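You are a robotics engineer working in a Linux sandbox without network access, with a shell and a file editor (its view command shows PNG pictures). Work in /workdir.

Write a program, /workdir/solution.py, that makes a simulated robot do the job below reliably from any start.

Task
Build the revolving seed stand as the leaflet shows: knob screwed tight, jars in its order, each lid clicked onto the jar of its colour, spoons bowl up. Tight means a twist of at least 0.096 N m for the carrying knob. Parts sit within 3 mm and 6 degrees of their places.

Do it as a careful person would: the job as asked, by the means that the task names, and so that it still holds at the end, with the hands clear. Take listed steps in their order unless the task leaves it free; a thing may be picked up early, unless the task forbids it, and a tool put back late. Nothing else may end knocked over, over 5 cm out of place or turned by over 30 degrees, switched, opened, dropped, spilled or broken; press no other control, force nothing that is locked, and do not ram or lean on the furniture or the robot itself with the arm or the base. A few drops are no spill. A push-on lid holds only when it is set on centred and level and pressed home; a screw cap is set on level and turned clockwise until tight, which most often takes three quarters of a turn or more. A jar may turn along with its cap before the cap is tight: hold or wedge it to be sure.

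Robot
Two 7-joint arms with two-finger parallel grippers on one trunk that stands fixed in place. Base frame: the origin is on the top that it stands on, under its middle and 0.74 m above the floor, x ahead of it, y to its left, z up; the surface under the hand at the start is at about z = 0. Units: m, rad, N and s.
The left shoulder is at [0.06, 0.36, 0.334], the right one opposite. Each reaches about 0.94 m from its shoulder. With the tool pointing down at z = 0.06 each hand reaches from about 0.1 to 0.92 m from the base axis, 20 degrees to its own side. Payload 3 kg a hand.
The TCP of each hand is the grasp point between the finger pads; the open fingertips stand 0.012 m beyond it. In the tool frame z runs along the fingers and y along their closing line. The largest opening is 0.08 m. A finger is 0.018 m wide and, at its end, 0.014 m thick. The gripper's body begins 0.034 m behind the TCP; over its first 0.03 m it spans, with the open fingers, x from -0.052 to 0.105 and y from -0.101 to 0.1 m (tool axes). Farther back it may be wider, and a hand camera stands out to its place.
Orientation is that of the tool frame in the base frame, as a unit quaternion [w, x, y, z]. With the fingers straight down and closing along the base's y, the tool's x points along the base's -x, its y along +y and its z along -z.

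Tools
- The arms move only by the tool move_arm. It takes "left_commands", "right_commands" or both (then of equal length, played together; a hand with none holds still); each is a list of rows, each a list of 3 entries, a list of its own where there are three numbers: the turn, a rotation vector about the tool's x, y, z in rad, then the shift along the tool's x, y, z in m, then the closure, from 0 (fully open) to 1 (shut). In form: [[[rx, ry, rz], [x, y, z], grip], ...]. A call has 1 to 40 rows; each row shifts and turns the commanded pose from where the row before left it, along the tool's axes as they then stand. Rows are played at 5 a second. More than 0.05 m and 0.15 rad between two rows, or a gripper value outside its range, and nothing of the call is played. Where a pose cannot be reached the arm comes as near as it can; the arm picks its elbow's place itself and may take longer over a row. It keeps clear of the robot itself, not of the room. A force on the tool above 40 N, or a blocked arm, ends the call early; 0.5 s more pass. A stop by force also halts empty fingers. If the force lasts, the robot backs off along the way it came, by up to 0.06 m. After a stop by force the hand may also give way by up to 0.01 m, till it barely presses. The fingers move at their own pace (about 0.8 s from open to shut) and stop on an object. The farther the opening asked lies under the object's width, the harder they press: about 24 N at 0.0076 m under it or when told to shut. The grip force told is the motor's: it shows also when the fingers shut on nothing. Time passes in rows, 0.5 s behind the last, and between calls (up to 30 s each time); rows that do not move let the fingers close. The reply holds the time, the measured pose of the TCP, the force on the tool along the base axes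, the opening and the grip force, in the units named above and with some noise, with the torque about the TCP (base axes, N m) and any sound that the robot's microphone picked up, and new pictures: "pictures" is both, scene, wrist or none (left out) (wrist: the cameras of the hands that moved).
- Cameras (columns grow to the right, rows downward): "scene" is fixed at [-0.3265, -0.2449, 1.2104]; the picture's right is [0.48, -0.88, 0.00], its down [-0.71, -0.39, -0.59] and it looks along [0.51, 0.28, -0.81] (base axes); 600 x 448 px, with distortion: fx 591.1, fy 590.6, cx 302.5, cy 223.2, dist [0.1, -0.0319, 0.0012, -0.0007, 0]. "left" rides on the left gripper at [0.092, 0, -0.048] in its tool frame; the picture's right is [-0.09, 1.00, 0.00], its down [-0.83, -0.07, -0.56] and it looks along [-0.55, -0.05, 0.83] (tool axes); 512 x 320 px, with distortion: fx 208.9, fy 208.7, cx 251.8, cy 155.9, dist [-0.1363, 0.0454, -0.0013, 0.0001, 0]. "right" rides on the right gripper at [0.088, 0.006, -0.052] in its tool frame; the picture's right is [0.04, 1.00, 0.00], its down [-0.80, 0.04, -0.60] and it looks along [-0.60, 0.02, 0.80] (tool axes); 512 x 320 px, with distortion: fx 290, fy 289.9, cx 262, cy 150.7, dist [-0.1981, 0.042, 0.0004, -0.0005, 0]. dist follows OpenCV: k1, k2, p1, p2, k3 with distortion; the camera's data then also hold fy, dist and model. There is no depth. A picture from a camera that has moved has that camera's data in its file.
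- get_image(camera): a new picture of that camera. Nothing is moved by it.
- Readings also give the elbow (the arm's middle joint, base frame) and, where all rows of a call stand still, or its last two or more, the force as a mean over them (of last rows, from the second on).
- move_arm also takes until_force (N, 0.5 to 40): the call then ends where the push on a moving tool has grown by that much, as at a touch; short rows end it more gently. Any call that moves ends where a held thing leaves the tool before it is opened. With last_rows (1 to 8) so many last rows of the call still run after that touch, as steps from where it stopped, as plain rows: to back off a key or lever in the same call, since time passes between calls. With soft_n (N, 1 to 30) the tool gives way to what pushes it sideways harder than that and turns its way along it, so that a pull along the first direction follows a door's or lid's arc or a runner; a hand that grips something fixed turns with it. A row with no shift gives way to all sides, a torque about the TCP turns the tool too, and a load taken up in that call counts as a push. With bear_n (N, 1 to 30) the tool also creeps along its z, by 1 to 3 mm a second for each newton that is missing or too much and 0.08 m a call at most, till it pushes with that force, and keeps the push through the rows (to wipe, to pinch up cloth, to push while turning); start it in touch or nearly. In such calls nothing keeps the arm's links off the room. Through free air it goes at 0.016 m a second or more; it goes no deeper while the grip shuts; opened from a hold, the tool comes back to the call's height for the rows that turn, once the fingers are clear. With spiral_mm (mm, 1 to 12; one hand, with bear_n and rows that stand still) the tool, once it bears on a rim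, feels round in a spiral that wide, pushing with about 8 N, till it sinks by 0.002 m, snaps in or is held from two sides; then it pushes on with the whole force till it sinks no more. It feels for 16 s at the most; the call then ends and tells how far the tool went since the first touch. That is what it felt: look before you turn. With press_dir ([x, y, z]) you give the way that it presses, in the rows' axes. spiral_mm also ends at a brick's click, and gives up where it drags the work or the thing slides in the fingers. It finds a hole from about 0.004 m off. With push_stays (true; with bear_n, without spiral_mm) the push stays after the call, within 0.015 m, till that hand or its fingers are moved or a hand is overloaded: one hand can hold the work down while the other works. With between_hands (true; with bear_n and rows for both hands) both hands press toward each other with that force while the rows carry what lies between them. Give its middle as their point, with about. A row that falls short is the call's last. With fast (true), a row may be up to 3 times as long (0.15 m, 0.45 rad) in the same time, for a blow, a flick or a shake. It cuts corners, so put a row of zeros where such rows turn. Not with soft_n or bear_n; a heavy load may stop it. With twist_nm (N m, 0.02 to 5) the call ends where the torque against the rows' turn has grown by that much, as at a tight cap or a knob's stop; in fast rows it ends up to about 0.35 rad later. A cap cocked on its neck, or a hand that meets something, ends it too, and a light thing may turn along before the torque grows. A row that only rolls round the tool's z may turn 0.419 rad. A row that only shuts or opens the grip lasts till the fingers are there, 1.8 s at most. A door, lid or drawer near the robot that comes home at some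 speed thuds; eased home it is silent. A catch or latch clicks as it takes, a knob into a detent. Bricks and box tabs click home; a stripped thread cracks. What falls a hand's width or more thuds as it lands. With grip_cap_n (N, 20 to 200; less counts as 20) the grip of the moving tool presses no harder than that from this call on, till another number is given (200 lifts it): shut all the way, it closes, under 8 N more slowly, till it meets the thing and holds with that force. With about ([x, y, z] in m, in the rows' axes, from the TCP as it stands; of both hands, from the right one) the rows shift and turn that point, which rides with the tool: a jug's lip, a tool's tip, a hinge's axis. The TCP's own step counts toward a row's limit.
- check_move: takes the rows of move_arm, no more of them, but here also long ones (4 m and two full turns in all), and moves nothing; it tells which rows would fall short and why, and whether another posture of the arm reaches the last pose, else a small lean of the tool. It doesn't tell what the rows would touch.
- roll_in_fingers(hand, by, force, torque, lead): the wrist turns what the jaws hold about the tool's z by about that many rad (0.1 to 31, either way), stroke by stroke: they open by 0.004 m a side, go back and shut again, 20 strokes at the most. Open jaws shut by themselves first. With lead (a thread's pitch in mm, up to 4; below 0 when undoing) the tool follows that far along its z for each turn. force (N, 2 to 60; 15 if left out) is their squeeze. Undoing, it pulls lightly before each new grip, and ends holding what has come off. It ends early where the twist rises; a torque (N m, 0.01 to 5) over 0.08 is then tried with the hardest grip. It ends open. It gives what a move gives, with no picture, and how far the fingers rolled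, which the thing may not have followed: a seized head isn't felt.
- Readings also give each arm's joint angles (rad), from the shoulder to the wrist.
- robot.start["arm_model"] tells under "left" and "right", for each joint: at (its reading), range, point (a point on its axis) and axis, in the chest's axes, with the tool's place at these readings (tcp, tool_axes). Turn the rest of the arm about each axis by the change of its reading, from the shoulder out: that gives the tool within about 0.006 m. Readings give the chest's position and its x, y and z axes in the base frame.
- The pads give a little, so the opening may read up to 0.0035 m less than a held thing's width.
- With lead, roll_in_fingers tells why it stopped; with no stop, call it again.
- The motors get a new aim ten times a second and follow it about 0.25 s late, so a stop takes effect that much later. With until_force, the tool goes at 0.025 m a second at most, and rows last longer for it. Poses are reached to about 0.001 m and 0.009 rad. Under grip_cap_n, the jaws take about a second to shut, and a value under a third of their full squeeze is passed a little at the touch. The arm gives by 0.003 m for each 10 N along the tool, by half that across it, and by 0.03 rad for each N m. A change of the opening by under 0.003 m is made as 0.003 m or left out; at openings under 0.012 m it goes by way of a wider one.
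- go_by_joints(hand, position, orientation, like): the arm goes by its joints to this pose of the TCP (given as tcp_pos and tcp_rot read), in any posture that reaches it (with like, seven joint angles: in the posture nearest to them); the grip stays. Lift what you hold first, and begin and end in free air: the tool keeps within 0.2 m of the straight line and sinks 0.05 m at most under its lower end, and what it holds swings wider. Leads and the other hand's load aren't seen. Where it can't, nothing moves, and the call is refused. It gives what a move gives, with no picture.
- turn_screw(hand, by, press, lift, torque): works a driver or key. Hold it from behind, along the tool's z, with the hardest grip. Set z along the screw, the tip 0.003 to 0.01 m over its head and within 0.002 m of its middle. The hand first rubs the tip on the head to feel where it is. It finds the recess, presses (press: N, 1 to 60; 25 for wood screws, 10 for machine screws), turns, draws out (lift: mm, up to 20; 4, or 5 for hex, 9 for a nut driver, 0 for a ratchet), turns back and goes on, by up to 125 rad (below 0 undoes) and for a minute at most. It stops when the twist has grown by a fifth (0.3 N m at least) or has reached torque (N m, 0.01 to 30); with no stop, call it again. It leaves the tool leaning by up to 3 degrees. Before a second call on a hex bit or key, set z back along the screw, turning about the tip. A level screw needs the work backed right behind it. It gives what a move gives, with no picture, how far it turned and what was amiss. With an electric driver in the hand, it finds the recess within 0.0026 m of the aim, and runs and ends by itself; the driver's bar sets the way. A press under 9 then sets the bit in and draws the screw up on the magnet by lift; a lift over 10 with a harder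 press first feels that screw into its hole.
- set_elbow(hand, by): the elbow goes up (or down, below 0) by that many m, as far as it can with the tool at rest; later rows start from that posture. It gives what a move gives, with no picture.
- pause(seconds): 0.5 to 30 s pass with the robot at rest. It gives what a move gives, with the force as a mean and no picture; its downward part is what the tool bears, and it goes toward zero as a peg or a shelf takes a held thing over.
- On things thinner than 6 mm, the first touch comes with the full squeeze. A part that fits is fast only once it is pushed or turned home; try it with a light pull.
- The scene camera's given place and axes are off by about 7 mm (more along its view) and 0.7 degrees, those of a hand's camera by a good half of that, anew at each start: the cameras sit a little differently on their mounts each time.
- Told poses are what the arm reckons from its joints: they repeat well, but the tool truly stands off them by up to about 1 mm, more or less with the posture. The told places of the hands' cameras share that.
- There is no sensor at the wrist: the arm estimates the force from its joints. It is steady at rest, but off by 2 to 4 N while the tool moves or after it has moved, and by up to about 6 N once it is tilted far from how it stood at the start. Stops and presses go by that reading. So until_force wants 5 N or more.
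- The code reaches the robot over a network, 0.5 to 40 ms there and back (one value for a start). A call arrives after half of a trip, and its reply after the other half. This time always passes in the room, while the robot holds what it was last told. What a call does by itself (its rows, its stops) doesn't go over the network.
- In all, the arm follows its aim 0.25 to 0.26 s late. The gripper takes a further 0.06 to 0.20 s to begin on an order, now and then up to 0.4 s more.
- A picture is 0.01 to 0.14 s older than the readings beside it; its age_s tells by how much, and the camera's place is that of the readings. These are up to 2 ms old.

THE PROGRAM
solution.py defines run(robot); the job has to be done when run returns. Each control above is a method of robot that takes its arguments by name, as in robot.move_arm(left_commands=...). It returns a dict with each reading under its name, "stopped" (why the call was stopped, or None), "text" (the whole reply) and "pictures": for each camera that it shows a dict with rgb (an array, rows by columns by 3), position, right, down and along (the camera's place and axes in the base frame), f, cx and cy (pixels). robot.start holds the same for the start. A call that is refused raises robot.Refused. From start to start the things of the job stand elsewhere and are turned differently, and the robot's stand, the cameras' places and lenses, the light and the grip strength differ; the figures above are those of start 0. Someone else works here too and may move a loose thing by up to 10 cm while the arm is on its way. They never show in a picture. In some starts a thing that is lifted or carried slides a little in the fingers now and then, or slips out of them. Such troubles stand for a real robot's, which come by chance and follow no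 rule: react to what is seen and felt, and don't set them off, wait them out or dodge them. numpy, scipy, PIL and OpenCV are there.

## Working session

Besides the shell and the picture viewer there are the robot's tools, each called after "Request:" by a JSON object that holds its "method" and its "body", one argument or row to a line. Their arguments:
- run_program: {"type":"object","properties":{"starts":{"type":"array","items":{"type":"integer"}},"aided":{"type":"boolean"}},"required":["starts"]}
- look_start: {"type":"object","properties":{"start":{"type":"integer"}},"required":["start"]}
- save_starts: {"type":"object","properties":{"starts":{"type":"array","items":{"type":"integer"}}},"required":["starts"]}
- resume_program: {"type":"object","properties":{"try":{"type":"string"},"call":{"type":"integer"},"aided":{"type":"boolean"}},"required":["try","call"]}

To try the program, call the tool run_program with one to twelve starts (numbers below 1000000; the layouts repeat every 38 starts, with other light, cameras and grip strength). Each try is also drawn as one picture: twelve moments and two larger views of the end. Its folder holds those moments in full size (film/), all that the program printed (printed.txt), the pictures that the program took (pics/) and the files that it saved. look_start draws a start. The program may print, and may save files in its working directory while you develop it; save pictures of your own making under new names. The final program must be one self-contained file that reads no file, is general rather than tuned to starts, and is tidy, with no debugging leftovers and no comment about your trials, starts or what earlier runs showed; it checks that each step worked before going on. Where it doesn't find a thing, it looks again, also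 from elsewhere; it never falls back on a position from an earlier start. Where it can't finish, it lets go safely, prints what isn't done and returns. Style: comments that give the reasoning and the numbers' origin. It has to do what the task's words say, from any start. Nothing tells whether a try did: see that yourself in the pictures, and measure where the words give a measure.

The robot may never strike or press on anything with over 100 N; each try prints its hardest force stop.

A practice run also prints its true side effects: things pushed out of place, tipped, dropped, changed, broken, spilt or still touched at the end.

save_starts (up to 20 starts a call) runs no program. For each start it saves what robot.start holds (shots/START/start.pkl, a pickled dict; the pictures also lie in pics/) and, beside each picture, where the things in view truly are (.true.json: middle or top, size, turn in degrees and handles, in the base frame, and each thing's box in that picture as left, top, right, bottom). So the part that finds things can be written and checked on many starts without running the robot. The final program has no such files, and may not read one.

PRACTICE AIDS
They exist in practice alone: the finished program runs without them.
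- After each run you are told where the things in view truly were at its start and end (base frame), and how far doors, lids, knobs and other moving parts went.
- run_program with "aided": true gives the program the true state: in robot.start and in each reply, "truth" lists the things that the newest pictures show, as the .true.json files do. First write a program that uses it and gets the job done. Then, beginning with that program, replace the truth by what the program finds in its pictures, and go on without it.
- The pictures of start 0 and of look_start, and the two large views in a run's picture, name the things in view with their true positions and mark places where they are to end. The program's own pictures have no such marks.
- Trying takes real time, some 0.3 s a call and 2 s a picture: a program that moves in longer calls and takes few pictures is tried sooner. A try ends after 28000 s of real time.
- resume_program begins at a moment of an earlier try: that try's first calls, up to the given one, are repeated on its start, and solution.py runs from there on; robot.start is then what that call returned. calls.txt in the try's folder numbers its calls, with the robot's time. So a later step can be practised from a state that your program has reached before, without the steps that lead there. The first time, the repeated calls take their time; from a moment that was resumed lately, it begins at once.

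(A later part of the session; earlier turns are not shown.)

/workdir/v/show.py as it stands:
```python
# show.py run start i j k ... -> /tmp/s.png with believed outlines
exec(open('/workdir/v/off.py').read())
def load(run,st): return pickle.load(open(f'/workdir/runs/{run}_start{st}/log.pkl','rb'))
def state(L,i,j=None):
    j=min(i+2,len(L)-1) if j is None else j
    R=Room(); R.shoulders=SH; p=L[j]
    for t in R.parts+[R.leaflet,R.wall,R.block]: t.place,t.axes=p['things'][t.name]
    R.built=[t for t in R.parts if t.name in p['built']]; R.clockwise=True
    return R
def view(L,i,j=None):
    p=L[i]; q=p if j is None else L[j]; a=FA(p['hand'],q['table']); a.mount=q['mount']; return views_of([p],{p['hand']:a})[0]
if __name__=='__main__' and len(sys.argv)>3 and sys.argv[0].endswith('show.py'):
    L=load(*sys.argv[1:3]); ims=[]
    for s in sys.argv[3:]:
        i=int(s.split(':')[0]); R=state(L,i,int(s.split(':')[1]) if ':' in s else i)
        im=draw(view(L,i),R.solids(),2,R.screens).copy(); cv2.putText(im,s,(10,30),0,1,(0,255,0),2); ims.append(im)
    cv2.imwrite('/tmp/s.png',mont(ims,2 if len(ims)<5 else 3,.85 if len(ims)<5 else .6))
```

```bash
cd /workdir && cat v/t_mc.py | head -60
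```

```text
# Monte Carlo: can a lying spoon be recovered?
exec(open('/workdir/v/show.py').read().split("if __name__")[0]); exec(compile(open('/workdir/dev/p4_plan.py').read(),'/workdir/dev/p4_plan.py','exec'))
class RB:
    def check_move(s,**k): return {'text':'ok'}
def planner(run,st,pick):
    L=load(run,st); i=[k for k,p in enumerate(L) if pick(p)][-1]; R=state(L,i,i); R.shoulders=[]; rb=RB(); rb.start=pickle.load(open(f'/workdir/shots/{int(st)%38}/start.pkl','rb'))
    arms=[Arm(rb,h,R) for h in('left','right')]
    for a in arms:
        a.calibrated=True; g=a.from_polar(280,.8*a.outward,380,0,0); a.aim=a.tcp=g[:3]; a.aim_axes=a.axes=tool_axes(g); a.joints=a.kin.solve(g)[0][0]
    R.spread=np.max([AROUND@p[0] for n,p in L[20]['things'].items() if p[0] is not None and n not in('leaflet','wall')],0).clip(0)
    return R,Planner(R,arms)
def solve(R,P,t,steps=7):
    o=[]
    for _ in range(steps):
        w=next(P.ways(t),None)
        if w is None: return o+['FAIL']
        o.append(('S' if w.to_seat else 'M' if w.part in R.built else 'r' if w.width else 'd')+f'{w.pick[4]:.1f}'+('' if w.part is t else w.part.name))
        if w.to_seat: return o
        if w.part in R.built:
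            for b in R.built: b.move(w.drop[:3]-w.pick[:3],np.eye(3),0)
        else: w.part.become(w.carried(w.drop).come_to_rest())
    return o+['LONG']
if __name__=='__main__' and sys.argv[0].endswith('t_mc.py'):
  for a in sys.argv[2:]:
    run,st,k=(a+'_14').split('_')[:3]; k=int(k); rng=np.random.default_rng(int(st)); R,P=planner(run,st,lambda p:len(p['built'])==k); t=R.parts[k]; src=R.block.place if k>11 else R.foot.place; n=0; out=[]; t0=time.time(); was=[replace(b) for b in R.built]
    while n<int(sys.argv[1]):
        for b,w in zip(R.built,was): b.become(w)
        c=src+rng.random()*(R.foot.place-src)+rng.normal(0,45 if k>11 else 100,3); t.axes=turn(rng.random()*6.28*UP)@turn([0,np.pi/2 if t not in R.lids else rng.choice([0,0,np.pi,np.pi/2]),0]); t.place=c-t.shape.height/2*t.axes[:,2]; t.come_to_rest()
        if R.gap(t.surface,[t]+R.built[1:]*(k>8),wary=False).min()<=0: continue
        n+=1; d=apart(t.middle,R.foot.place); b=R.block.local(t.middle)[:2].round(); lf=R.leaflet.local(t.middle)[0]; o=solve(R,P,t)
        out.append(''.join(x[0] for x in o) if o[-1][0]=='S' else f'[{n} {" ".join(o)} d{d:.0f} b{b} l{lf:.0f}]')
    print(a,f'{time.time()-t0:.0f}s',*out,flush=True)
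```

```bash
cd /workdir && ls dev && wc -l dev/p*.py && cat dev/mk.sh && cat dev/p3_arm.py
```

```text
ed.py
hard.txt
hooks.py
mk.sh
p1_base.py
p2_room.py
p2_things.py
p2_vision.py
p3_arm.py
p4_plan.py
p5_job.py
t_drag.py
t_flip.py
t_probe.py
t_probe2.py
t_probe3.py
t_probe4.py
t_probe5.py
t_survey.py
x0.py
x1.py
    67 dev/p1_base.py
   263 dev/p2_room.py
   212 dev/p2_things.py
   305 dev/p2_vision.py
   386 dev/p3_arm.py
   341 dev/p4_plan.py
   470 dev/p5_job.py
  2044 total
cd /workdir; cat dev/p1_base.py dev/p2_things.py dev/p2_vision.py dev/p2_room.py dev/p3_arm.py dev/p4_plan.py dev/p5_job.py > final.py
if [ "$1" = final ]; then cp final.py solution.py; else cat final.py dev/hooks.py > solution.py; echo "$1" >> solution.py; fi
python3 -c "import solution"; wc -l final.py

# ---------------------------------------------------------------------------------------------
# The arms
# ---------------------------------------------------------------------------------------------

STEEP = 0.8  # a hand that leans more than this can reach in under and between the robot's own parts


def hover(pose):
    """Where the fingertips wait over a grip, clear of the part."""
    return raised(pose, 35 if pose[4] > STEEP else 60)


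def backed_off(pose):
    """A steeply leaning hand drawn back, along its fingers, out of such a nook."""
    return pose - np.r_[90 * tool_axes(pose)[:, 2], 0, 0] * (pose[4] > STEEP)


def hand_balls(opening):
    """The hand as balls (x, y, z, radius) in the tool frame, from the gripper's data sheet."""
    half = opening / 2
    # Fingers: 18 wide, 14 thick at the pads and flaring out to 27 above them.
    balls = [(x, side * (half + y), z, 0) for side in (-1, 1) for x in (-9, 0, 9)
             for y, z in ((0, 12), (14, 12), (14, -4), (21, -13), (27, -22))]
    # Palm, from 34 behind the TCP; the box on its -x side; the camera on its +x side.
    balls += [(x, y, -42, 8) for x in (-13, 0, 13) for y in np.linspace(-96, 96, 15)]
    balls += [(0, y, -68, 26) for y in np.linspace(-80, 80, 7)]
    balls += [(x, y, -50, 5) for x in (-35, -49) for y in (-13, 0, 13)]
    balls += [(x, y, z, 14) for x, z in ((84, -64), (102, -58)) for y in (-14, 14)]
    # The column up to the wrist.
    balls += [(0, 0, z, 52) for z in (-105, -150, -200, -240)] + [(70, 0, -95, 25)]
    return np.array(balls, float)


def lowest_tcp(lean):
    """How low the TCP may come over the table: the fingertips 1.5 mm clear of it, the rest 3 mm."""
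    balls = hand_balls(0)
    margins = np.where(balls[:, 3] > 0, balls[:, 3] + 3, 1.5)
    return (margins - balls[:, :3] @ tool_axes([0, 0, 0, 0, lean])[2]).max()


class Kinematics:
    """The arm's joints from robot.start["arm_model"], to rank poses before check_move is asked."""

    FREE = [0, 1, 3, 4, 5, 6]  # joint 3 stays at 0, the elbow-up posture that the arm prefers

    def __init__(self, model, chest):
        self.rest = np.array(model["at"])
        self.low, self.high = np.array(model["range"]).T
        self.points = (np.array(model["point"]) + chest) * 1000
        self.axes = unit(np.array(model["axis"]))
        self.tcp = (np.array(model["tcp"]) + chest) * 1000
        self.tool = np.array(model["tool_axes"]).T
        self.shoulder = self.points[0]

    def bearing(self, places):
        reach = np.asarray(places)[..., :2] - self.shoulder[:2]
        return np.arctan2(reach[..., 1], reach[..., 0])

    def forward(self, joints):
        rotation, shift, points, axes = np.eye(3)[None], np.zeros((len(joints), 3)), [], []
        for point, axis, change in zip(self.points, self.axes, (joints - self.rest).T):
            points.append(rotation @ point + shift)
            rotation = rotation @ turn(np.outer(change, axis))
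            axes.append(rotation @ axis)
            shift = points[-1] - rotation @ point
        return (rotation @ self.tcp + shift, rotation @ self.tool,
                np.stack(points, 1), np.stack(axes, 1))

    def solve(self, poses):
        """Joint angles, their least distance to a limit (-1: out of reach) and the joints' places."""
        poses = np.atleast_2d(poses)
        goal, bearing = tool_axes(poses), self.bearing(poses)
        # Newton steps from a half-bent arm that already faces the goal and has its wrist rolled.
        joints = np.tile([0.0, 0.1, 0.0, 2.2, 0.0, 0.9, 0.0], (len(poses), 1))
        joints[:, 0] = bearing * self.axes[0, 2]
        joints[:, 6] = (bearing - poses[:, 3]) * self.axes[0, 2]
        for _ in range(12):
            tcp, tool, points, axes = self.forward(joints)
            twist = Rotation.from_matrix(goal @ tool.transpose(0, 2, 1)).as_rotvec()
            error = np.c_[(poses[:, :3] - tcp) / 300, twist]
            rows = np.dstack([np.cross(axes, tcp[:, None] - points) / 300, axes])[:, self.FREE]
            step = np.linalg.solve(rows @ rows.transpose(0, 2, 1) + 0.002 * np.eye(6),
                                   rows @ error[..., None])[..., 0]
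            joints[:, self.FREE] += step / np.maximum(1, 2 * abs(step).max(1, keepdims=True))
        slack = np.minimum(joints - self.low, self.high - joints).min(1)
        return joints, np.where(np.linalg.norm(error, axis=1) < 0.003, slack, -1), points


class Arm:
    """One arm. It keeps the commanded pose, since the rows of move_arm are steps from that."""

    def __init__(self, robot, side, room):
        self.robot, self.side, self.room = robot, side, room
        self.kin = Kinematics(robot.start["arm_model"][side], robot.start["chest position"])
        room.shoulders.append(self.kin.shoulder)
        self.outward = np.sign(self.kin.shoulder[1])
        self.mount = np.zeros(6)  # correction of the camera's told place and axes
        self.table = -5.0  # the table's height as this arm reckons it, until it is felt
        self.calibrated = False
        self.twisted = False  # whether it is in a posture that Kinematics doesn't cover
        self.heard = ""
        self.load = self.in_hand = None  # the Thing in the fingers, and its pose in the tool frame
        self.load_width = 0
        self.read(robot.start)
        self.aim, self.aim_axes, self.opening = self.tcp, self.axes, self.width

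    def read(self, reply):
        self.text = reply["text"]
        self.heard += " ".join(line for line in self.text.splitlines() if "heard" in line)
        self.tcp = np.array(reply[self.side + "_tcp_pos"]) * 1000 - self.table * UP
        self.axes = Rotation.from_quat(np.roll(reply[self.side + "_tcp_rot"], -1)).as_matrix()
        self.joints = np.array(reply[self.side + "_joint angles"])
        self.width = reply[self.side + "_gripper_width"] * 1000
        self.push = reply[self.side + "_contact_force"][2]
        self.twist = reply[self.side + "_ft_torque"][2]
        if self.load is not None:
            self.load.become(replace(self.in_hand).move(self.tcp, self.axes, 0))
            self.load.held_at = self.tcp

    def hold(self, thing):
        self.load, self.in_hand = thing, replace(thing).move(-self.tcp, self.axes.T, self.tcp)
        self.load_width = self.width

    def view(self):
        return View(self, self.robot.get_image(camera=self.side)["pictures"][self.side])

    def trust_reading(self, share):
        """Draw the reckoned command toward the reading."""
        self.aim = self.aim + share * (self.tcp - self.aim)
        self.aim_axes = self.aim_axes @ turn(share * turn_between(self.aim_axes, self.axes))

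    @property
    def pose(self):
        """The commanded pose; its yaw is unwound by the wrist's roll, which spans over a half turn."""
        rough = self.kin.bearing(self.aim) - self.joints[6] * self.kin.axes[0, 2]
        closing, along = self.aim_axes[:, 1], self.aim_axes[:, 2]
        yaw = rough + wrap(np.arctan2(-closing[0], closing[1]) - rough)
        return np.r_[self.aim, yaw, np.arctan2(-along @ heading(yaw), -along[2])]

    @property
    def downward(self):
        return (-UP @ self.aim_axes).tolist()

    def polar(self, pose):
        """(radius, bearing, z, yaw against the bearing, lean) about the shoulder."""
        bearing = self.kin.bearing(pose)
        return np.array([apart(pose, self.kin.shoulder), bearing, pose[2], pose[3] - bearing, pose[4]])

    def from_polar(self, radius, bearing, z, yaw, lean):
        return np.r_[(self.kin.shoulder + radius * heading(bearing))[:2], z, yaw + bearing, lean]

    def poses(self, place, yaws, lean):
        """Poses at one place, their yaws unwound toward the middle of the wrist's roll."""
        middle = self.kin.bearing(place) - (self.kin.low[6] + self.kin.high[6]) / 2 * self.kin.axes[0, 2]
        return np.array([np.r_[place, middle + wrap(yaw - middle), lean] for yaw in yaws])

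    # -- moves --------------------------------------------------------------------------------

    def steps(self, poses):
        """The turn and shift from each pose to the next, in the tool's axes."""
        place, axes = self.aim, self.aim_axes
        for pose, next_axes in zip(poses, tool_axes(poses)):
            yield turn_between(axes, next_axes), (pose[:3] - place) @ axes
            place, axes = pose[:3], next_axes

    def rows(self, steps):
        closure = float(np.clip(1 - self.opening / 80, 0, 1))
        return {self.side + "_commands": [[rotation.tolist(), (shift / 1000).tolist(), closure]
                                          for rotation, shift in steps]}

    def send(self, rows, pushing=False, **options):
        """One call of move_arm. True if a touch or twist that was asked for ended it."""
        reply = self.robot.move_arm(**rows, **options)
        self.read(reply)
        why = reply["stopped"] or ("out of reach" if "out of reach" in self.text else "")
        if "row's line" in why or "bear_n" in options:
            self.aim = at_height(self.aim, self.tcp[2])
        if "row's line" not in why:
            # Each stop puts the reckoning off by a millimetre or so; free moves make up for that.
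            self.trust_reading(1 if why or "spiral_mm" in options else 0 if pushing else 0.3)
        if self.load is not None and self.width < self.load_width - 3.5:
            lost, self.load = self.load, None
            lost.place, lost.tumbled = None, True
            raise Setback(f"the {lost.name} slipped out of the fingers")
        # A spiral always tells why it ended; even a slow touch can jolt the reading past the force limit.
        expected = ("asked" in why or "spiral_mm" in options
                    or "its limit" in why and (pushing or "until_force" in options))
        if why and not expected:
            raise Setback(f"the {self.side} arm {why.split(';')[0]}")
        return bool(why)

    def play(self, poses, **options):
        """Move through poses, one a row."""
        for part in np.array_split(np.array(poses), -(-len(poses) // 40)):
            rows = self.rows(self.steps(part))
            self.aim, self.aim_axes = part[-1, :3], tool_axes(part[-1])
            if self.send(rows, **options):
                return True
        return False

    def line(self, goal, step=15.0, **options):
        """Straight move, at most `step` mm and 0.14 rad a row (a row may turn 0.15)."""
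        start = self.pose
        count = max(np.linalg.norm(goal[:3] - start[:3]) / step, np.hypot(*(goal - start)[3:]) / 0.13)
        return self.play(np.linspace(start, goal, int(count) + 2)[1:], **options)

    def rest(self, count=1, **options):
        return self.send(self.rows([(0 * UP, 0 * UP)] * count), pushing=True, **options)

    def grip(self, opening, **options):
        self.opening = opening
        self.rest(**options)

    def settle(self, target, point=0 * UP):
        """Bring a point of the tool frame right to a target. The joints stick, so that the tool
        stops up to 1.5 mm off its aim; the aim is moved on by most of what is missing."""
        for _ in range(4):
            miss = target - self.tcp - self.axes @ point
            if np.linalg.norm(miss * [1, 1, 0.5]) < 0.6:
                break
            self.line(self.pose + np.r_[0.7 * miss, 0, 0], 5)

    def sink(self, by, force, step=5.0):
        """Straight down; True if a touch ended it."""
        return self.line(raised(self.pose, -by), step, until_force=force)

    # -- planning -----------------------------------------------------------------------------

    def sweep(self, corners, step):
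        """Poses along corners given in polar form: arcs about the shoulder keep the elbow's bend."""
        poses = []
        for a, b in zip(corners, corners[1:]):
            radius, bearing, z, yaw, lean = b - a
            length = np.linalg.norm([radius, bearing * max(a[0], b[0]), z * (2 if z < 0 else 1)])
            count = max(length, np.hypot(yaw + bearing, lean) * max(step / 0.13, 110)) / step
            poses += [self.from_polar(*p) for p in np.linspace(a, b, int(np.ceil(count)) + 1)[1:]]
        return np.array(poses or [self.from_polar(*corners[-1])])

    def gaps(self, poses, opening, skip, more=()):
        """For each pose, the gap to the room from the hand and from more balls (centres for each pose, radius)."""
        hand = hand_balls(opening)
        centres = poses[:, None, :3] + hand[:, :3] @ tool_axes(poses).transpose(0, 2, 1)
        radii = np.concatenate([hand[:, 3], *(np.full(places.shape[1], radius) for places, radius in more)])
        centres = np.concatenate([centres, *(places for places, _ in more)], 1)
        over_table = np.where(radii > 0, centres[..., 2], np.inf)  # only the fingers come close to it
        return (np.minimum(self.room.gap(centres, skip, allowance=0.4 * radii), over_table) - radii).min(1)

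    def clearance(self, poses, opening, skip=(), load=()):
        """For each pose: the slack of the joints, and the gap from hand, wrist and load to the room."""
        poses = np.atleast_2d(poses)
        load = poses[:, None, :3] + np.reshape(load, (-1, 3)), 0
        if self.twisted:  # the arm is then left to the robot's own check
            return np.ones(len(poses)), self.gaps(poses, opening, skip, [load])
        _, slack, joints = self.kin.solve(poses)
        # The wrist and the lower forearm are about 130 mm thick with their housings.
        forearm = np.stack([joints[:, 4] + share * (joints[:, 3] - joints[:, 4]) for share in (0, 0.2, 0.4)], 1), 70
        return slack, self.gaps(poses, opening, skip, [forearm, load])

    def rate(self, poses, opening, skip=(), swing=(0,)):
        """What it costs to come down to each pose and swing there; infinite where that can't be done."""
        checked = [poses + [0, 0, 0, yaw, 0] for yaw in swing] + [[backed_off(hover(pose)) for pose in poses]]
        slack, gap = np.reshape(self.clearance(np.concatenate(checked), opening, skip), (2, len(checked), -1)).min(1)
        stretch = (np.linalg.norm(poses[:, :2] - self.kin.shoulder[:2], axis=1) - 450) / 250
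        cost = 0.15 / slack.clip(0.01) + 12 / gap.clip(1, 30) + stretch ** 2 + 0.1 * abs(poses[:, 3] - self.pose[3])
        return np.where((slack > 0.04) & (gap > 2.5), cost, np.inf)

    def load_points(self):
        """The underside of what is carried, from the TCP, as a disc that covers any turn of it."""
        if self.load is None:
            return ()
        reach = self.load.surface - self.tcp
        radius = np.linalg.norm(reach[:, :2], axis=1).max()
        depth = max(-reach[:, 2].min(), np.linalg.norm(self.in_hand.place))
        return np.concatenate([share * radius * AROUND[::2] - depth * UP for share in (0.3, 0.65, 1)])

    def kept_low(self, start, a, b, end):
        """A straight crossing that rises only where it has to: a load that slips then has less far to fall."""
        corners, path = [start], np.linspace(a, b, 40)
        for z in np.arange(start[2], a[2] - 20, 45):
            low = [at_height(corner, z) for corner in path]
            slack, gap = self.clearance([self.from_polar(*corner) for corner in low], 0, [self.load], self.load_points())
            count = np.cumprod((slack > 0.03) & (gap > 14)).sum() - 3
            if count > 0:
                corners, path = corners + [low[0], low[count]], path[count:]
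        return [*corners, path[0], b, end]

    def clear_routes(self, first, last):
        """Corners of the ways that rise, cross over clear of the room and come down; the lowest first."""
        start, end = self.polar(first), self.polar(last)
        skip, load, lowest = [self.load], self.load_points(), max(start[2], end[2])
        for z in [lowest] + [z for z in (110, 140, 175, 215, 260, 320, 380) if z > lowest + 10]:
            a, b = at_height(start, z), at_height(end, z)
            ends = self.clearance([self.from_polar(*a), self.from_polar(*b)], self.opening, skip, load)
            # Straight on; or with all turning done in the roomy middle of the arm's reach, to which the hand
            # may have to go on an arc inside the mast, or before it rises all the way.
            middle = np.r_[450, np.clip((a[1] + b[1]) / 2, -0.7, 0.7), z]
            via = [np.r_[middle, a[3], a[4] / 2], np.r_[middle, b[3], b[4] / 2]]
            arc_a, arc_b = (np.r_[pose[0], middle[1], pose[2:]] for pose in (a, b))
            low_a, low_b = (at_height(pose, np.clip(175, pose[2], z)) for pose in (start, end))
            detours = [a, *via, b], [a, arc_a, *via, arc_b, b], [low_a, *via, low_b]
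            if self.twisted:  # it can't turn the hand as freely, but it can come nearer to its shoulder
                detours = ([a, a + [out, 0, 0, 0, 0], arc_a + [out, 0, 0, 0, 0], b] for out in (-50, 80))
            for corners in ([a, b], *detours):
                slack, gap = self.clearance(self.sweep(corners, 15), self.opening, skip, load)
                if slack.min() >= 0 and gap.min() >= np.clip(ends[1].min() - 2, 2, 15):
                    if self.load is not None and len(corners) == 2:
                        yield self.kept_low(start, a, b, end)
                    yield [start, *corners, end]

    def route(self, goal, then=()):
        """The lowest clear way to a pose that the robot's own check allows, with the poses `then`; or None."""
        here, ends = self.pose, [(self.pose, goal)]
        if max(here[4], goal[4]) > STEEP:
            ends.append((backed_off(here), backed_off(goal)))
        for first, last in ends:
            for crossing in itertools.islice(self.clear_routes(first, last), None if self.twisted else 4):
                corners = [self.polar(here), *crossing, self.polar(goal)]
                poses = self.sweep(corners, 45)
                poses = poses[::-(len(poses) // 32 + 1)][::-1]
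                verdict = self.robot.check_move(**self.rows(self.steps([*poses, *then])))["text"]
                short = re.search(r"fall short: row (\d+)", verdict)
                if not short:
                    return corners
                if then and ("no clear posture" in verdict or int(short[1]) > len(poses)):
                    return None
        return None

    def reaches(self, pose, margin=0):
        """Whether the robot's own check lets the hand come down to a pose, and to those a margin beside it."""
        beside = [pose + np.r_[margin * way, 0, 0] for way in heading(THIRDS)]
        return self.route(hover(pose), [*map(hover, beside), *beside, pose]) is not None

    def reaches_somehow(self, pose):
        """Whether any posture at all gives a pose."""
        verdict = self.robot.check_move(**self.rows(self.steps([pose])))["text"]
        return "fall short" not in verdict or "another posture" in verdict

    def travel(self, goal, margin=0):
        """Go to a pose, provided that the hand has more than this margin round it there."""
        roomy = self.gaps(goal[None], self.opening or self.width, [self.load])[0] > margin
        corners = roomy and self.route(goal)
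        if not corners:
            raise NoWay(f"the {self.side} arm finds no clear way")
        poses = [self.pose, *self.sweep(corners, 45 if self.load is None else 30)]
        # A stop takes effect 0.25 s late. Sinking 9 mm a row, the hand meets an unseen thing with under 100 N.
        self.play(np.concatenate([np.linspace(a, b, 2 + int(max(a[2] - b[2], 0) / 9) * (b[2] < 220))[1:]
                                  for a, b in zip(poses, poses[1:])]))

    def by_joints(self, pose, **posture):
        """True if the arm got there."""
        quaternion = np.roll(Rotation.from_matrix(tool_axes(pose)).as_quat(), 1).tolist()
        position = ((pose[:3] + self.table * UP) / 1000).tolist()
        with suppress(self.robot.Refused):
            self.read(self.robot.go_by_joints(hand=self.side, position=position, orientation=quaternion, **posture))
            self.trust_reading(1)
        return np.linalg.norm(pose[:3] - self.tcp) < 10

    def twist_over(self, pose):
        """Come over a pose in whatever posture gets there; True if the hand can then go straight down to it."""
        self.park()
        self.twisted = self.by_joints(at_height(pose, 200))
        return self.twisted and self.reaches(pose)

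    def untwist(self):
        """Back into the usual posture, by the joints; that works only from and to some places."""
        for z in (max(self.aim[2], 200), 260, 140, 320):
            with suppress(Setback):
                self.line(at_height(self.pose, z))
            for radius, bearing in ((280, 0.8), (450, 0), (350, -0.7)):
                goal = self.from_polar(radius, bearing * self.outward, 380, 0, 0)
                if self.by_joints(goal, like=self.kin.solve(goal)[0][0].tolist()):
                    self.twisted = False
                    return
        raise Setback(f"the {self.side} arm can't get back into its usual posture")

    def park(self):
        """High and swung out to its own side, where it leaves the table to the other arm."""
        goal = self.from_polar(280, 0.8 * self.outward, 380, 0, 0)
        if np.linalg.norm(goal[:3] - self.aim) > 5 and not self.twisted:
            with suppress(NoWay):
                self.travel(goal)
        # Long runs of rows wind the arm up, too.
        if self.twisted or abs(self.joints - self.kin.solve(goal)[0][0]).max() > 0.8 or apart(goal, self.aim) > 20:
            self.untwist()
            self.travel(goal)
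```

```bash
cd /workdir && cat dev/p5_job.py
```

```text
# ---------------------------------------------------------------------------------------------
# The job
# ---------------------------------------------------------------------------------------------

TOUCH = 7  # N; the force reading wanders by up to 4 N in a move
HOME = 1.8  # a part this near to its seat's height is home; the task allows 3 mm
PITCH = 1.25  # of the spindle's M8 thread
MOST_ATTEMPTS, MOST_STEPS = 16, 80


class Builder:
    def __init__(self, robot):
        self.room = Room()
        self.arms = [Arm(robot, side, self.room) for side in ("left", "right")]
        self.planner = Planner(self.room, self.arms)
        self.way = None  # the way of the part that is in hand
        self.clicked = []  # the lids that were heard to snap on
        self.finished = False

    # -- looking ------------------------------------------------------------------------------

    def sweep_views(self, stations, radius=280):
        """Pictures from high up, with the hands drawn in; stations are (swing toward the middle, lean)."""
        views = []
        for arm, other in itertools.permutations(self.arms):
            other.park()
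            arm.opening = 20  # nearly shut, the fingers hide least
            for swing, lean in stations:
                with suppress(NoWay):
                    arm.travel(arm.from_polar(radius, -swing * arm.outward, 380, 0, lean))
                    views.append(arm.view())
        return views

    def survey(self, attempt):
        """Find everything anew, from other places at each attempt, and from more if something is missing."""
        room, off, views = self.room, (0, 0.15, -0.15)[attempt % 3], []
        if room.leaflet.place is None:
            # Until the wall is known, the hands only rise, draw in and stay upright.
            for arm in self.arms:
                start = arm.polar(arm.pose)
                arm.play(arm.sweep([start, at_height(start, 390), np.r_[280, start[1], 390, start[3:]]], 40))
            views += self.sweep_views([(0.8 + off, 0), (0.3 + off, 0), (-0.3, 0)])
            room.find_leaflet(views)
        for radius in (280, 450):
            upright = [(0.5 - off, 0.1), (-0.5, 0.3)] * (not views or radius > 280)
            views += self.sweep_views([(1.35 + off, 0.45), (0.75 + off, 0.45), (0.1 + off, 0.45), *upright], radius)
            if room.built:
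                room.find_stand(views)
            room.find_all(views, [arm for arm in self.arms if not arm.calibrated])
            if room.solids() == room.parts:
                break

    def calibrate(self, arm):
        """Feel the table's height, then set the camera right on the foot and what lies about it."""
        room = self.room
        for spot in self.planner.free_spots(replace(room.sleeve, place=room.foot.place)):
            poses = arm.poses(at_height(spot, 12), ANY_YAW, 0)
            cost, pose = best_pose(arm, poses, arm.rate(poses, 20), ask=True)
            if np.isfinite(cost):
                break
        else:
            raise Setback("there is no bare spot at which to feel the table")
        arm.opening = 20
        arm.travel(hover(pose))
        if arm.sink(arm.aim[2] - pose[2] - 14, TOUCH) or not arm.sink(30, TOUCH, step=1.2):
            raise Setback("the table isn't where it was seen")
        error = arm.tcp[2] - 12  # the fingertips stand 12 mm beyond the TCP
        arm.table, arm.aim = arm.table + error, arm.aim - error * UP
        arm.line(hover(pose))
        arm.opening, views = 80, []
        # An error of the mount turns with the hand, while the things stay: that tells them apart.
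        for place, (yaw, z) in itertools.product((room.foot.place, spot),
                                                 ((-1.6, 170), (0, 230), (1.6, 170), (3.0, 200), (0, 150))):
            with suppress(NoWay):
                if len(views) < 5:
                    arm.travel(arm.poses(at_height(place, z), [arm.kin.bearing(place) + yaw], 0)[0])
                    views.append(arm.view())
        if len(views) < 3:
            raise Setback(f"the {arm.side} camera has too few views to be set right")
        column = [thing for thing in room.column if thing in room.built or thing is room.foot]
        groups = [column] + [[thing] for thing in room.solids([*room.built, room.foot, *room.spoons])]
        fit(groups, views, ON_TABLE, room.screens, [arm], reaches=(10, 8, 5, 3, 2, 1.5, 1.5))
        arm.calibrated = True

    def views_from(self, arm, pose, aside):
        """Pictures from both sides of a pose, which see round whatever hides the middle."""
        views = []
        for side in (1, -1):
            with suppress(NoWay):
                arm.travel(pose + np.r_[side * aside * heading(pose[3] + np.pi / 2), 0, 0], margin=8)
                views.append(arm.view())
        arm.travel(pose)
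        return views if len(views) == 2 else views + [arm.view()]

    def close_views(self, place, arms=()):
        arm, pose = self.planner.lookout(place, arms or self.arms)
        if not arm.calibrated:
            self.calibrate(arm)
        arm.opening = 80
        return self.views_from(arm, pose, 50)

    def see_stand(self, views):
        if self.room.see_stand(views) < SEEN:
            raise Setback("the stand isn't where it was")

    def see_tumbled(self, part):
        """Which face a small thing lies on shows only from close by."""
        with suppress(NoWay):
            views = self.close_views(raised(part.middle, 110))
            self.room.find(part, views, np.linalg.norm((TABLE - part.middle)[..., :2], axis=2) < 75)
        if part.place is None:
            raise Setback(f"the {part.name} isn't where it seemed to be")
        part.tumbled = False

    def see_part(self, part, views):
        before = replace(part)
        turns = either_way(0.3, 0.05) if part.lying else either_way(part.shape.period / 2, 0.1)
        search([part], views, level_grid((0, 0), 9, 1.5), turns, self.room.screens, part.middle)
        fit([[part]], views, freedom_of(part), self.room.screens)
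        if search([part], views, others=self.room.screens) < SEEN:
            part.become(before)
            part.tumbled = True
            raise Setback(f"the {part.name} isn't where it was")

    def see_load(self, arm):
        """Look whether the part has slid or swung in the fingers.

        One picture tells its pose less well than the grip did, so another pose has to fit far better to count.
        """
        part, view, axes, found = arm.load, arm.view(), turn(arm.pose[3] * UP), []
        others = [thing for thing in self.room.screens if thing is not part]
        if len(view.outline([part], others)[0]) < 0.6 * len(view.outline([part])[0]):
            return  # it is behind the knob
        for aside, slide, swing, doubt in ((0, 0, 0, 0), (1, 9, 0, 0.25), (3, 9, 0.5, 0.35)):
            trial = replace(part)
            search([trial], [view], either_way(aside, 1, axes[:, 0])[:, None] + either_way(slide, 1),
                   either_way(swing, 0.04, axes[:, 1]), others, arm.tcp)
            fit([[Thing("grip", Shape(), arm.tcp, axes), trial]], [view], IN_HAND, others, reaches=(6, 4, 3, 2, 1.5))
            found.append((search([trial], [view], others=others) - doubt, doubt, trial))
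        agreement, doubt, trial = max(found, key=lambda sighting: sighting[0])
        if doubt and agreement > 0.2:
            part.become(trial)
            arm.hold(part)

    # -- taking and leaving -------------------------------------------------------------------

    def take(self, way):
        arm, part = way.arm, way.part
        arm.opening = min(way.width + way.spare, 80)
        before, views = replace(part), self.views_from(arm, hover(way.pick), 35)
        if not all(view.shows(part.middle) for view in views):  # a finger is in the way
            views.append(arm.view())
        self.see_part(part, views)
        moved = part.place + part.axes @ before.local(way.pick[:3])
        way.pick[:3] = at_height(moved, max(moved[2], lowest_tcp(way.pick[4])) if before.propped else way.pick[2])
        way.pick[3] += wrap(part.yaw - before.yaw) * part.lying
        above = raised(way.pick, 4) if way.pick[2] < lowest_tcp(way.pick[4]) - 1 else way.pick
        arm.line(raised(hover(above), -8))
        if arm.sink(arm.aim[2] - above[2], TOUCH) and arm.tcp[2] > above[2] + 1.5:
            raise Setback(f"the hand met something on its way to the {part.name}")
        arm.settle(above[:3])
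        if above is not way.pick:  # the pads reach under the stem's middle only with the tips on the table
            arm.sink(10, TOUCH, step=1.2)
        arm.grip(0)
        # Only to put it elsewhere, any hold will do: end to end, or with a pad in a jar's mouth.
        narrowest = way.width if way.to_seat else min(part.handling.width, part.shape.height)
        if not narrowest - 3 < arm.width < way.width + 3:
            part.tumbled = True
            raise Setback(f"the fingers missed the {part.name}")
        if np.isfinite(way.upright):  # the pads have centred it and set it square to themselves
            closing, axis, pinched = arm.axes[:, 1], part.axes[:, 2], part.along(part.local(arm.tcp)[2])
            part.move(closing * (closing @ (arm.tcp - pinched)),
                      turn(np.cross(closing, axis) * (closing @ axis)), pinched)
        arm.hold(part)
        arm.heard = ""

    @staticmethod
    def lift(arm):
        arm.line(raised(arm.pose, 35), 6)

    def let_go(self, arm, by):
        arm.load = None
        arm.grip(min(max(arm.width, self.way.width) + by, 80))
        arm.line(hover(arm.pose), 12)

    def set_down(self, arm, pose):
        part = arm.load
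        arm.travel(raised(pose, 35))
        arm.settle(raised(pose, 35)[:3])
        if not arm.sink(30, TOUCH):
            arm.sink(min(10, arm.aim[2] + 1.5 - lowest_tcp(pose[4])), TOUCH, step=1.5)
        self.let_go(arm, WIDE)
        part.come_to_rest().tumbled = True

    def drag(self, way):
        arm, part = way.arm, way.part
        arm.opening = 1
        arm.travel(hover(way.pick))
        if not arm.sink(arm.aim[2] - way.pick[2] - 8, TOUCH) and not arm.sink(20, TOUCH, step=1.2):
            raise Setback(f"the fingers didn't meet the {part.name}")
        part.move(way.drop[:3] - way.pick[:3], np.eye(3), 0).tumbled = True
        arm.line(at_height(way.drop, arm.aim[2]), 4, pushing=True, bear_n=7, press_dir=arm.downward)
        arm.line(hover(arm.pose))

    def carry_stand(self, way):
        """Move the stand just clear of the table. Its 20 N draw the hand down by 6 of the 10 mm that it rises."""
        arm, room = way.arm, self.room
        arm.opening = way.width + WIDE
        self.see_stand(self.views_from(arm, hover(way.pick), 35))
        pick = np.r_[room.foot.place[:2], way.pick[2:]]
        arm.line(hover(pick))
        if arm.sink(arm.aim[2] - pick[2], TOUCH):
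            raise Setback("the hand met something on its way to the stand")
        arm.grip(0)
        arm.line(raised(pick, 10), 3, pushing=True)
        arm.line(raised(way.drop, 10), 5, pushing=True)
        arm.line(way.drop, 2, pushing=True)
        for part in room.built:
            part.move(way.drop[:3] - pick[:3], np.eye(3), 0)
        self.let_go(arm, WIDE)
        self.see_stand(self.views_from(arm, arm.pose, 35))

    # -- fitting ------------------------------------------------------------------------------

    def approach(self, way):
        """Carry a part to over its seat."""
        arm, part, room = way.arm, way.part, self.room
        top = max(thing.along(thing.shape.height)[2] for thing in room.built)
        above, seat = raised(way.drop, top + 12 - part.handling.home), room.seat(part)
        if not way.blind:
            self.see_stand(self.views_from(arm, above, 50))
        if apart(seat, room.seat(part)) > 6:
            cost, way.drop = self.planner.seating(arm, part, way.drop[4], arm.in_hand.place)
            if np.isinf(cost):
                raise Setback(f"the {part.name}'s seat has moved out of reach")
        arm.travel(at_height(way.drop, above[2]))

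    def align(self, arm, part, mouth):
        """Hold a part upright, 3 mm over a point. It may touch up to 9 mm early, if it has slid unseen."""
        if part.shape is not SPOON:  # of which the camera sees only the stem, and that looks the same however it sits
            self.see_load(arm)
        # Lean the hand by as much as the part has swung in the fingers.
        pose = arm.pose + np.r_[0, 0, 0, 0, np.cross(part.axes[:, 2], UP) @ arm.axes[:, 1]]
        pose[:3] = mouth - tool_axes(pose) @ arm.in_hand.place
        if arm.line(raised(pose, 12), 5, until_force=TOUCH):
            raise Setback(f"the {part.name} met something over its seat")
        if not arm.line(raised(pose, 3), 3, until_force=TOUCH):
            arm.settle(mouth + 3 * UP, arm.in_hand.place)

    def start(self, way):
        """Get a part well into its seat. If it lands on the rim, it feels round for the hole. A spoon would only
        swing in the fingers, so that is lifted and tried aside instead, farthest in the way that it can swing."""
        arm, part, handling, spoon = way.arm, way.part, way.part.handling, way.part.shape is SPOON
        # A spoon beside its socket stands on the plate, 13 mm lower; a cocked jar gets about 6 mm in.
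        well_in = handling.entry - (24 if spoon else 12 if part in self.room.jars else 1.5)
        for aside in [0 * UP, *2.5 * AROUND[::8], *5 * AROUND[::24]] if spoon else [0 * UP, *2.5 * AROUND[::24]]:
            self.approach(way)
            self.align(arm, part, at_height(self.room.seat(part), handling.entry) + turn(arm.pose[3] * UP) @ aside)
            arm.sink(part.place[2] - well_in + 4.5, TOUCH, step=1.2)
            if not spoon and part.place[2] > well_in:
                arm.rest(10, bear_n=7, spiral_mm=4, press_dir=arm.downward)
            if part.place[2] < well_in and self.room.is_started(part):
                return
            self.draw_out(arm, part)
        raise Setback(f"the {part.name} didn't go in")

    @staticmethod
    def draw_out(arm, part):
        arm.line(at_height(arm.pose, arm.tcp[2] + part.handling.entry + 12 - part.place[2]), 5)

    def lower(self, arm, part):
        """Take a part down to its seat."""
        home = part.handling.home
        if part.place[2] > home + 6:
            arm.sink(part.place[2] - home - 4, 10, step=3)
        if not arm.sink(part.place[2] - home + 6, TOUCH, step=1.2):
            self.draw_out(arm, part)
            raise Setback(f"there is nothing under the {part.name}")
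        if part is self.room.bearing:
            # It takes so hard a push that it may slide up in the fingers, until their tips are down at the
            # foot, 2.5 mm lower than they should be. They then take it again, higher up.
            for again in (True, True, False):
                if self.work_down(arm, part, home - 2.5) or not again:
                    break
                arm.grip(arm.width + NARROW)
                arm.line(raised(arm.pose, 6))
                arm.grip(0)
        elif part in self.room.column:
            self.work_down(arm, part, home + 0.5)

    @staticmethod
    def work_down(arm, ring, goal):
        """Push a tight ring down to a height, turning it to and fro; True if it stops short of that."""
        yaw, stuck = arm.pose[3], 0
        for side in [1, -1] * 30:
            before = ring.place[2]
            if before < goal or stuck == 2:
                break
            # The arm gives 0.3 mm for each newton. The push grows to 30 N, but to 22 N where the seat is near.
            force = 22 if before < ring.handling.home + HOME else 30
            z = max(arm.aim[2] - np.clip(0.3 * (force - arm.push), -1, 3), arm.tcp[2] - 11)
            jolted = arm.line(np.r_[arm.aim[:2], z, yaw + side * SWING, arm.pose[4]], pushing=True)
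            stuck = stuck + 1 if ring.place[2] > before - 0.3 and (jolted or arm.push > force - 8) else 0
        arm.line(np.r_[arm.aim[:2], arm.tcp[2], yaw, arm.pose[4]], pushing=True)
        return stuck == 2

    def click(self, arm, lid):
        """Press a lid on, 5 N harder at each step, until it is heard to snap."""
        while "snap" not in arm.heard and lid not in self.clicked:
            if arm.tcp[2] - arm.aim[2] > 9.5 or lid.place[2] < lid.handling.home - 6:
                self.draw_out(arm, lid)
                lid.tumbled = True
                raise Setback(f"the {lid.name} didn't click")
            arm.line(raised(arm.pose, -1.5), pushing=True)
        self.clicked.append(lid)
        arm.line(at_height(arm.pose, arm.tcp[2] + lid.handling.home - lid.place[2]), 3)

    def screw(self, arm, knob):
        """Turn the knob down stroke by stroke, until it bears a twist well over the 0.096 N m asked.

        The torque reading drifts by about 0.1 N m while the arm moves, so the twist is taken at
        rest, as what the reading loses when the fingers open.
        """
        handling, yaw, proofs = knob.handling, arm.pose[3], 0
        to_go = knob.place[2] - handling.home
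        arm.grip(0, grip_cap_n=20)  # the pads then slip before the thread is harmed
        for _ in range(34):  # the thread takes 6 turns; the rest is for it to catch
            goal = np.r_[arm.aim[:2], arm.tcp[2] - 1, yaw - STROKE, 0]
            if to_go > 4.5:  # it is pressed on until the thread has surely caught
                arm.line(goal, pushing=True, bear_n=8)
            elif arm.line(goal, pushing=True, twist_nm=0.2):
                arm.line(arm.pose - [0, 0, 0, 0.12, 0], pushing=True)
            to_go = max(to_go - PITCH * (yaw - arm.pose[3]) / (2 * np.pi), 0)
            loaded, head = arm.twist, at_height(arm.tcp, handling.home + handling.grip + to_go)
            arm.load = None
            arm.grip(handling.width + NARROW)
            twist = abs(loaded - arm.twist)
            proofs = proofs + 1 if twist > 0.13 and to_go < 4.5 else 0
            knob.place = at_height(knob.place, handling.home + to_go)
            if proofs == 2:
                arm.rest(grip_cap_n=200)
                print(f"The knob is tight: it bore {twist:.2f} N m.")
                return
            arm.line(np.r_[head, yaw, 0])
            arm.settle(head)
            arm.grip(0)
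            if abs(arm.width - handling.width) > 3:
                raise Setback("the knob has left the spindle")
            arm.hold(knob)
        raise Setback("the knob doesn't get tight")

    def drive_home(self, arm, part):
        room = self.room
        (self.screw if part is room.knob else self.click if part in room.lids else self.lower)(arm, part)
        self.let_go(arm, NARROW)
        views = self.close_views(at_height(room.seat(part), max(arm.aim[2], 140)), [arm])
        part.tumbled = not room.see_on_seat(part, views)
        if part.tumbled:
            raise Setback(f"the {part.name} isn't seen on the stand")
        self.see_stand(views)
        if not room.is_home(part):
            raise Setback(f"the {part.name} isn't home")
        if part in room.column:
            part.place, part.axes = room.seat(part), turn(part.yaw * UP)
        room.built.append(part)

    # -- the steps ----------------------------------------------------------------------------

    def carry_out(self, ways):
        for way in ways:
            arm, part = way.arm, way.part
            if not arm.calibrated:
                self.calibrate(arm)
                return  # all places have shifted a little, so the step is planned anew
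            if not way.twisted or arm.twist_over(way.pick) and (way := self.planner.to_any_spot(way)):
                break
            arm.park()
        else:
            raise Setback(f"no hand can go on with the {self.room.next_part.name}")
        self.way = way
        if part in self.room.built or not way.width:
            (self.carry_stand if way.width else self.drag)(way)
            return
        # The dish and the plate hide the stand, and a spoon from the table turns the camera off it.
        way.blind = way.to_seat and (part.shape in (DISH, PLATE) or part.lying)
        if way.blind:
            self.see_stand(self.close_views(self.room.foot.place + (165 if part.lying else 130) * UP, [arm]))
        self.take(way)
        if not way.to_seat:
            self.lift(arm)
            self.set_down(arm, way.drop)
            return
        if not self.room.is_started(part):
            self.lift(arm)
            self.start(way)
        self.drive_home(arm, part)

    def inspect(self):
        """A last look at what has been put into the stand; anything amiss is to be done again."""
        room = self.room
        views = self.close_views(room.foot.place + 170 * UP)
        self.see_stand(views)
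        for part in room.lids + room.spoons:
            if not (room.see_on_seat(part, views) and room.is_home(part)):
                room.built.remove(part)
                raise Setback(f"the {part.name} has left its place")
        self.finished = True

    def advance(self):
        """Do the next thing that the leaflet's next step needs."""
        room, planner, part = self.room, self.planner, self.room.next_part
        for arm in self.arms:
            arm.park()
        if part is None:
            self.inspect()
        elif part.place is None:
            raise Setback(f"the {part.name} wasn't found")
        elif tumbled := [other for other in room.solids(room.built) if other.tumbled and not room.is_started(other)]:
            self.see_tumbled(tumbled[0])
        elif part is not room.foot:
            self.carry_out(planner.in_seat(part) if room.is_started(part) else planner.ways(part))
        elif not planner.site_is_good():
            self.carry_out(planner.ways(part, next_up=False))
        elif crowding := [other for other in room.parts[3:] if planner.is_in_the_way(other)]:
            self.carry_out(planner.ways(crowding[0], next_up=False))
        else:
            room.built.append(part)

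    def withdraw(self):
        """Empty the hands safely and lift them."""
        for arm in self.arms:
            if arm.load is not None and not self.room.is_started(arm.load):
                arm.load.tumbled = True
                with suppress(Setback):
                    arm.line(raised(arm.pose, 30), 6)
                    self.set_down(arm, self.way.pick)
            if arm.opening == 0:
                self.let_go(arm, NARROW)
            if arm.twisted:
                arm.park()
            elif arm.aim[2] < 180 and arm.pose[4] <= STEEP:
                with suppress(Setback):
                    arm.line(at_height(arm.pose, 180))
            arm.opening = 80

    def build(self, troubles):
        steps = iter(range(MOST_STEPS, 0, -1))
        for attempt in range(MOST_ATTEMPTS):
            try:
                self.withdraw()
                self.survey(attempt)
                while not self.finished and next(steps, 0):
                    self.advance()
                return
            except troubles as trouble:
                print(f"Setback: {trouble}.")


def run(robot):
    # A reckoning that a hidden or missing thing upsets is met like any setback: by looking again.
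    troubles = (Setback, robot.Refused, ValueError, TypeError, LookupError, cv2.error)
    builder = Builder(robot)
    builder.build(troubles)
    for last_move in (builder.withdraw, *(arm.park for arm in builder.arms)):
        with suppress(*troubles):
            last_move()
    left = [part.name for part in builder.room.parts if part not in builder.room.built]
    print("Not done: " + ", ".join(left) if left else "The stand is built.")
```

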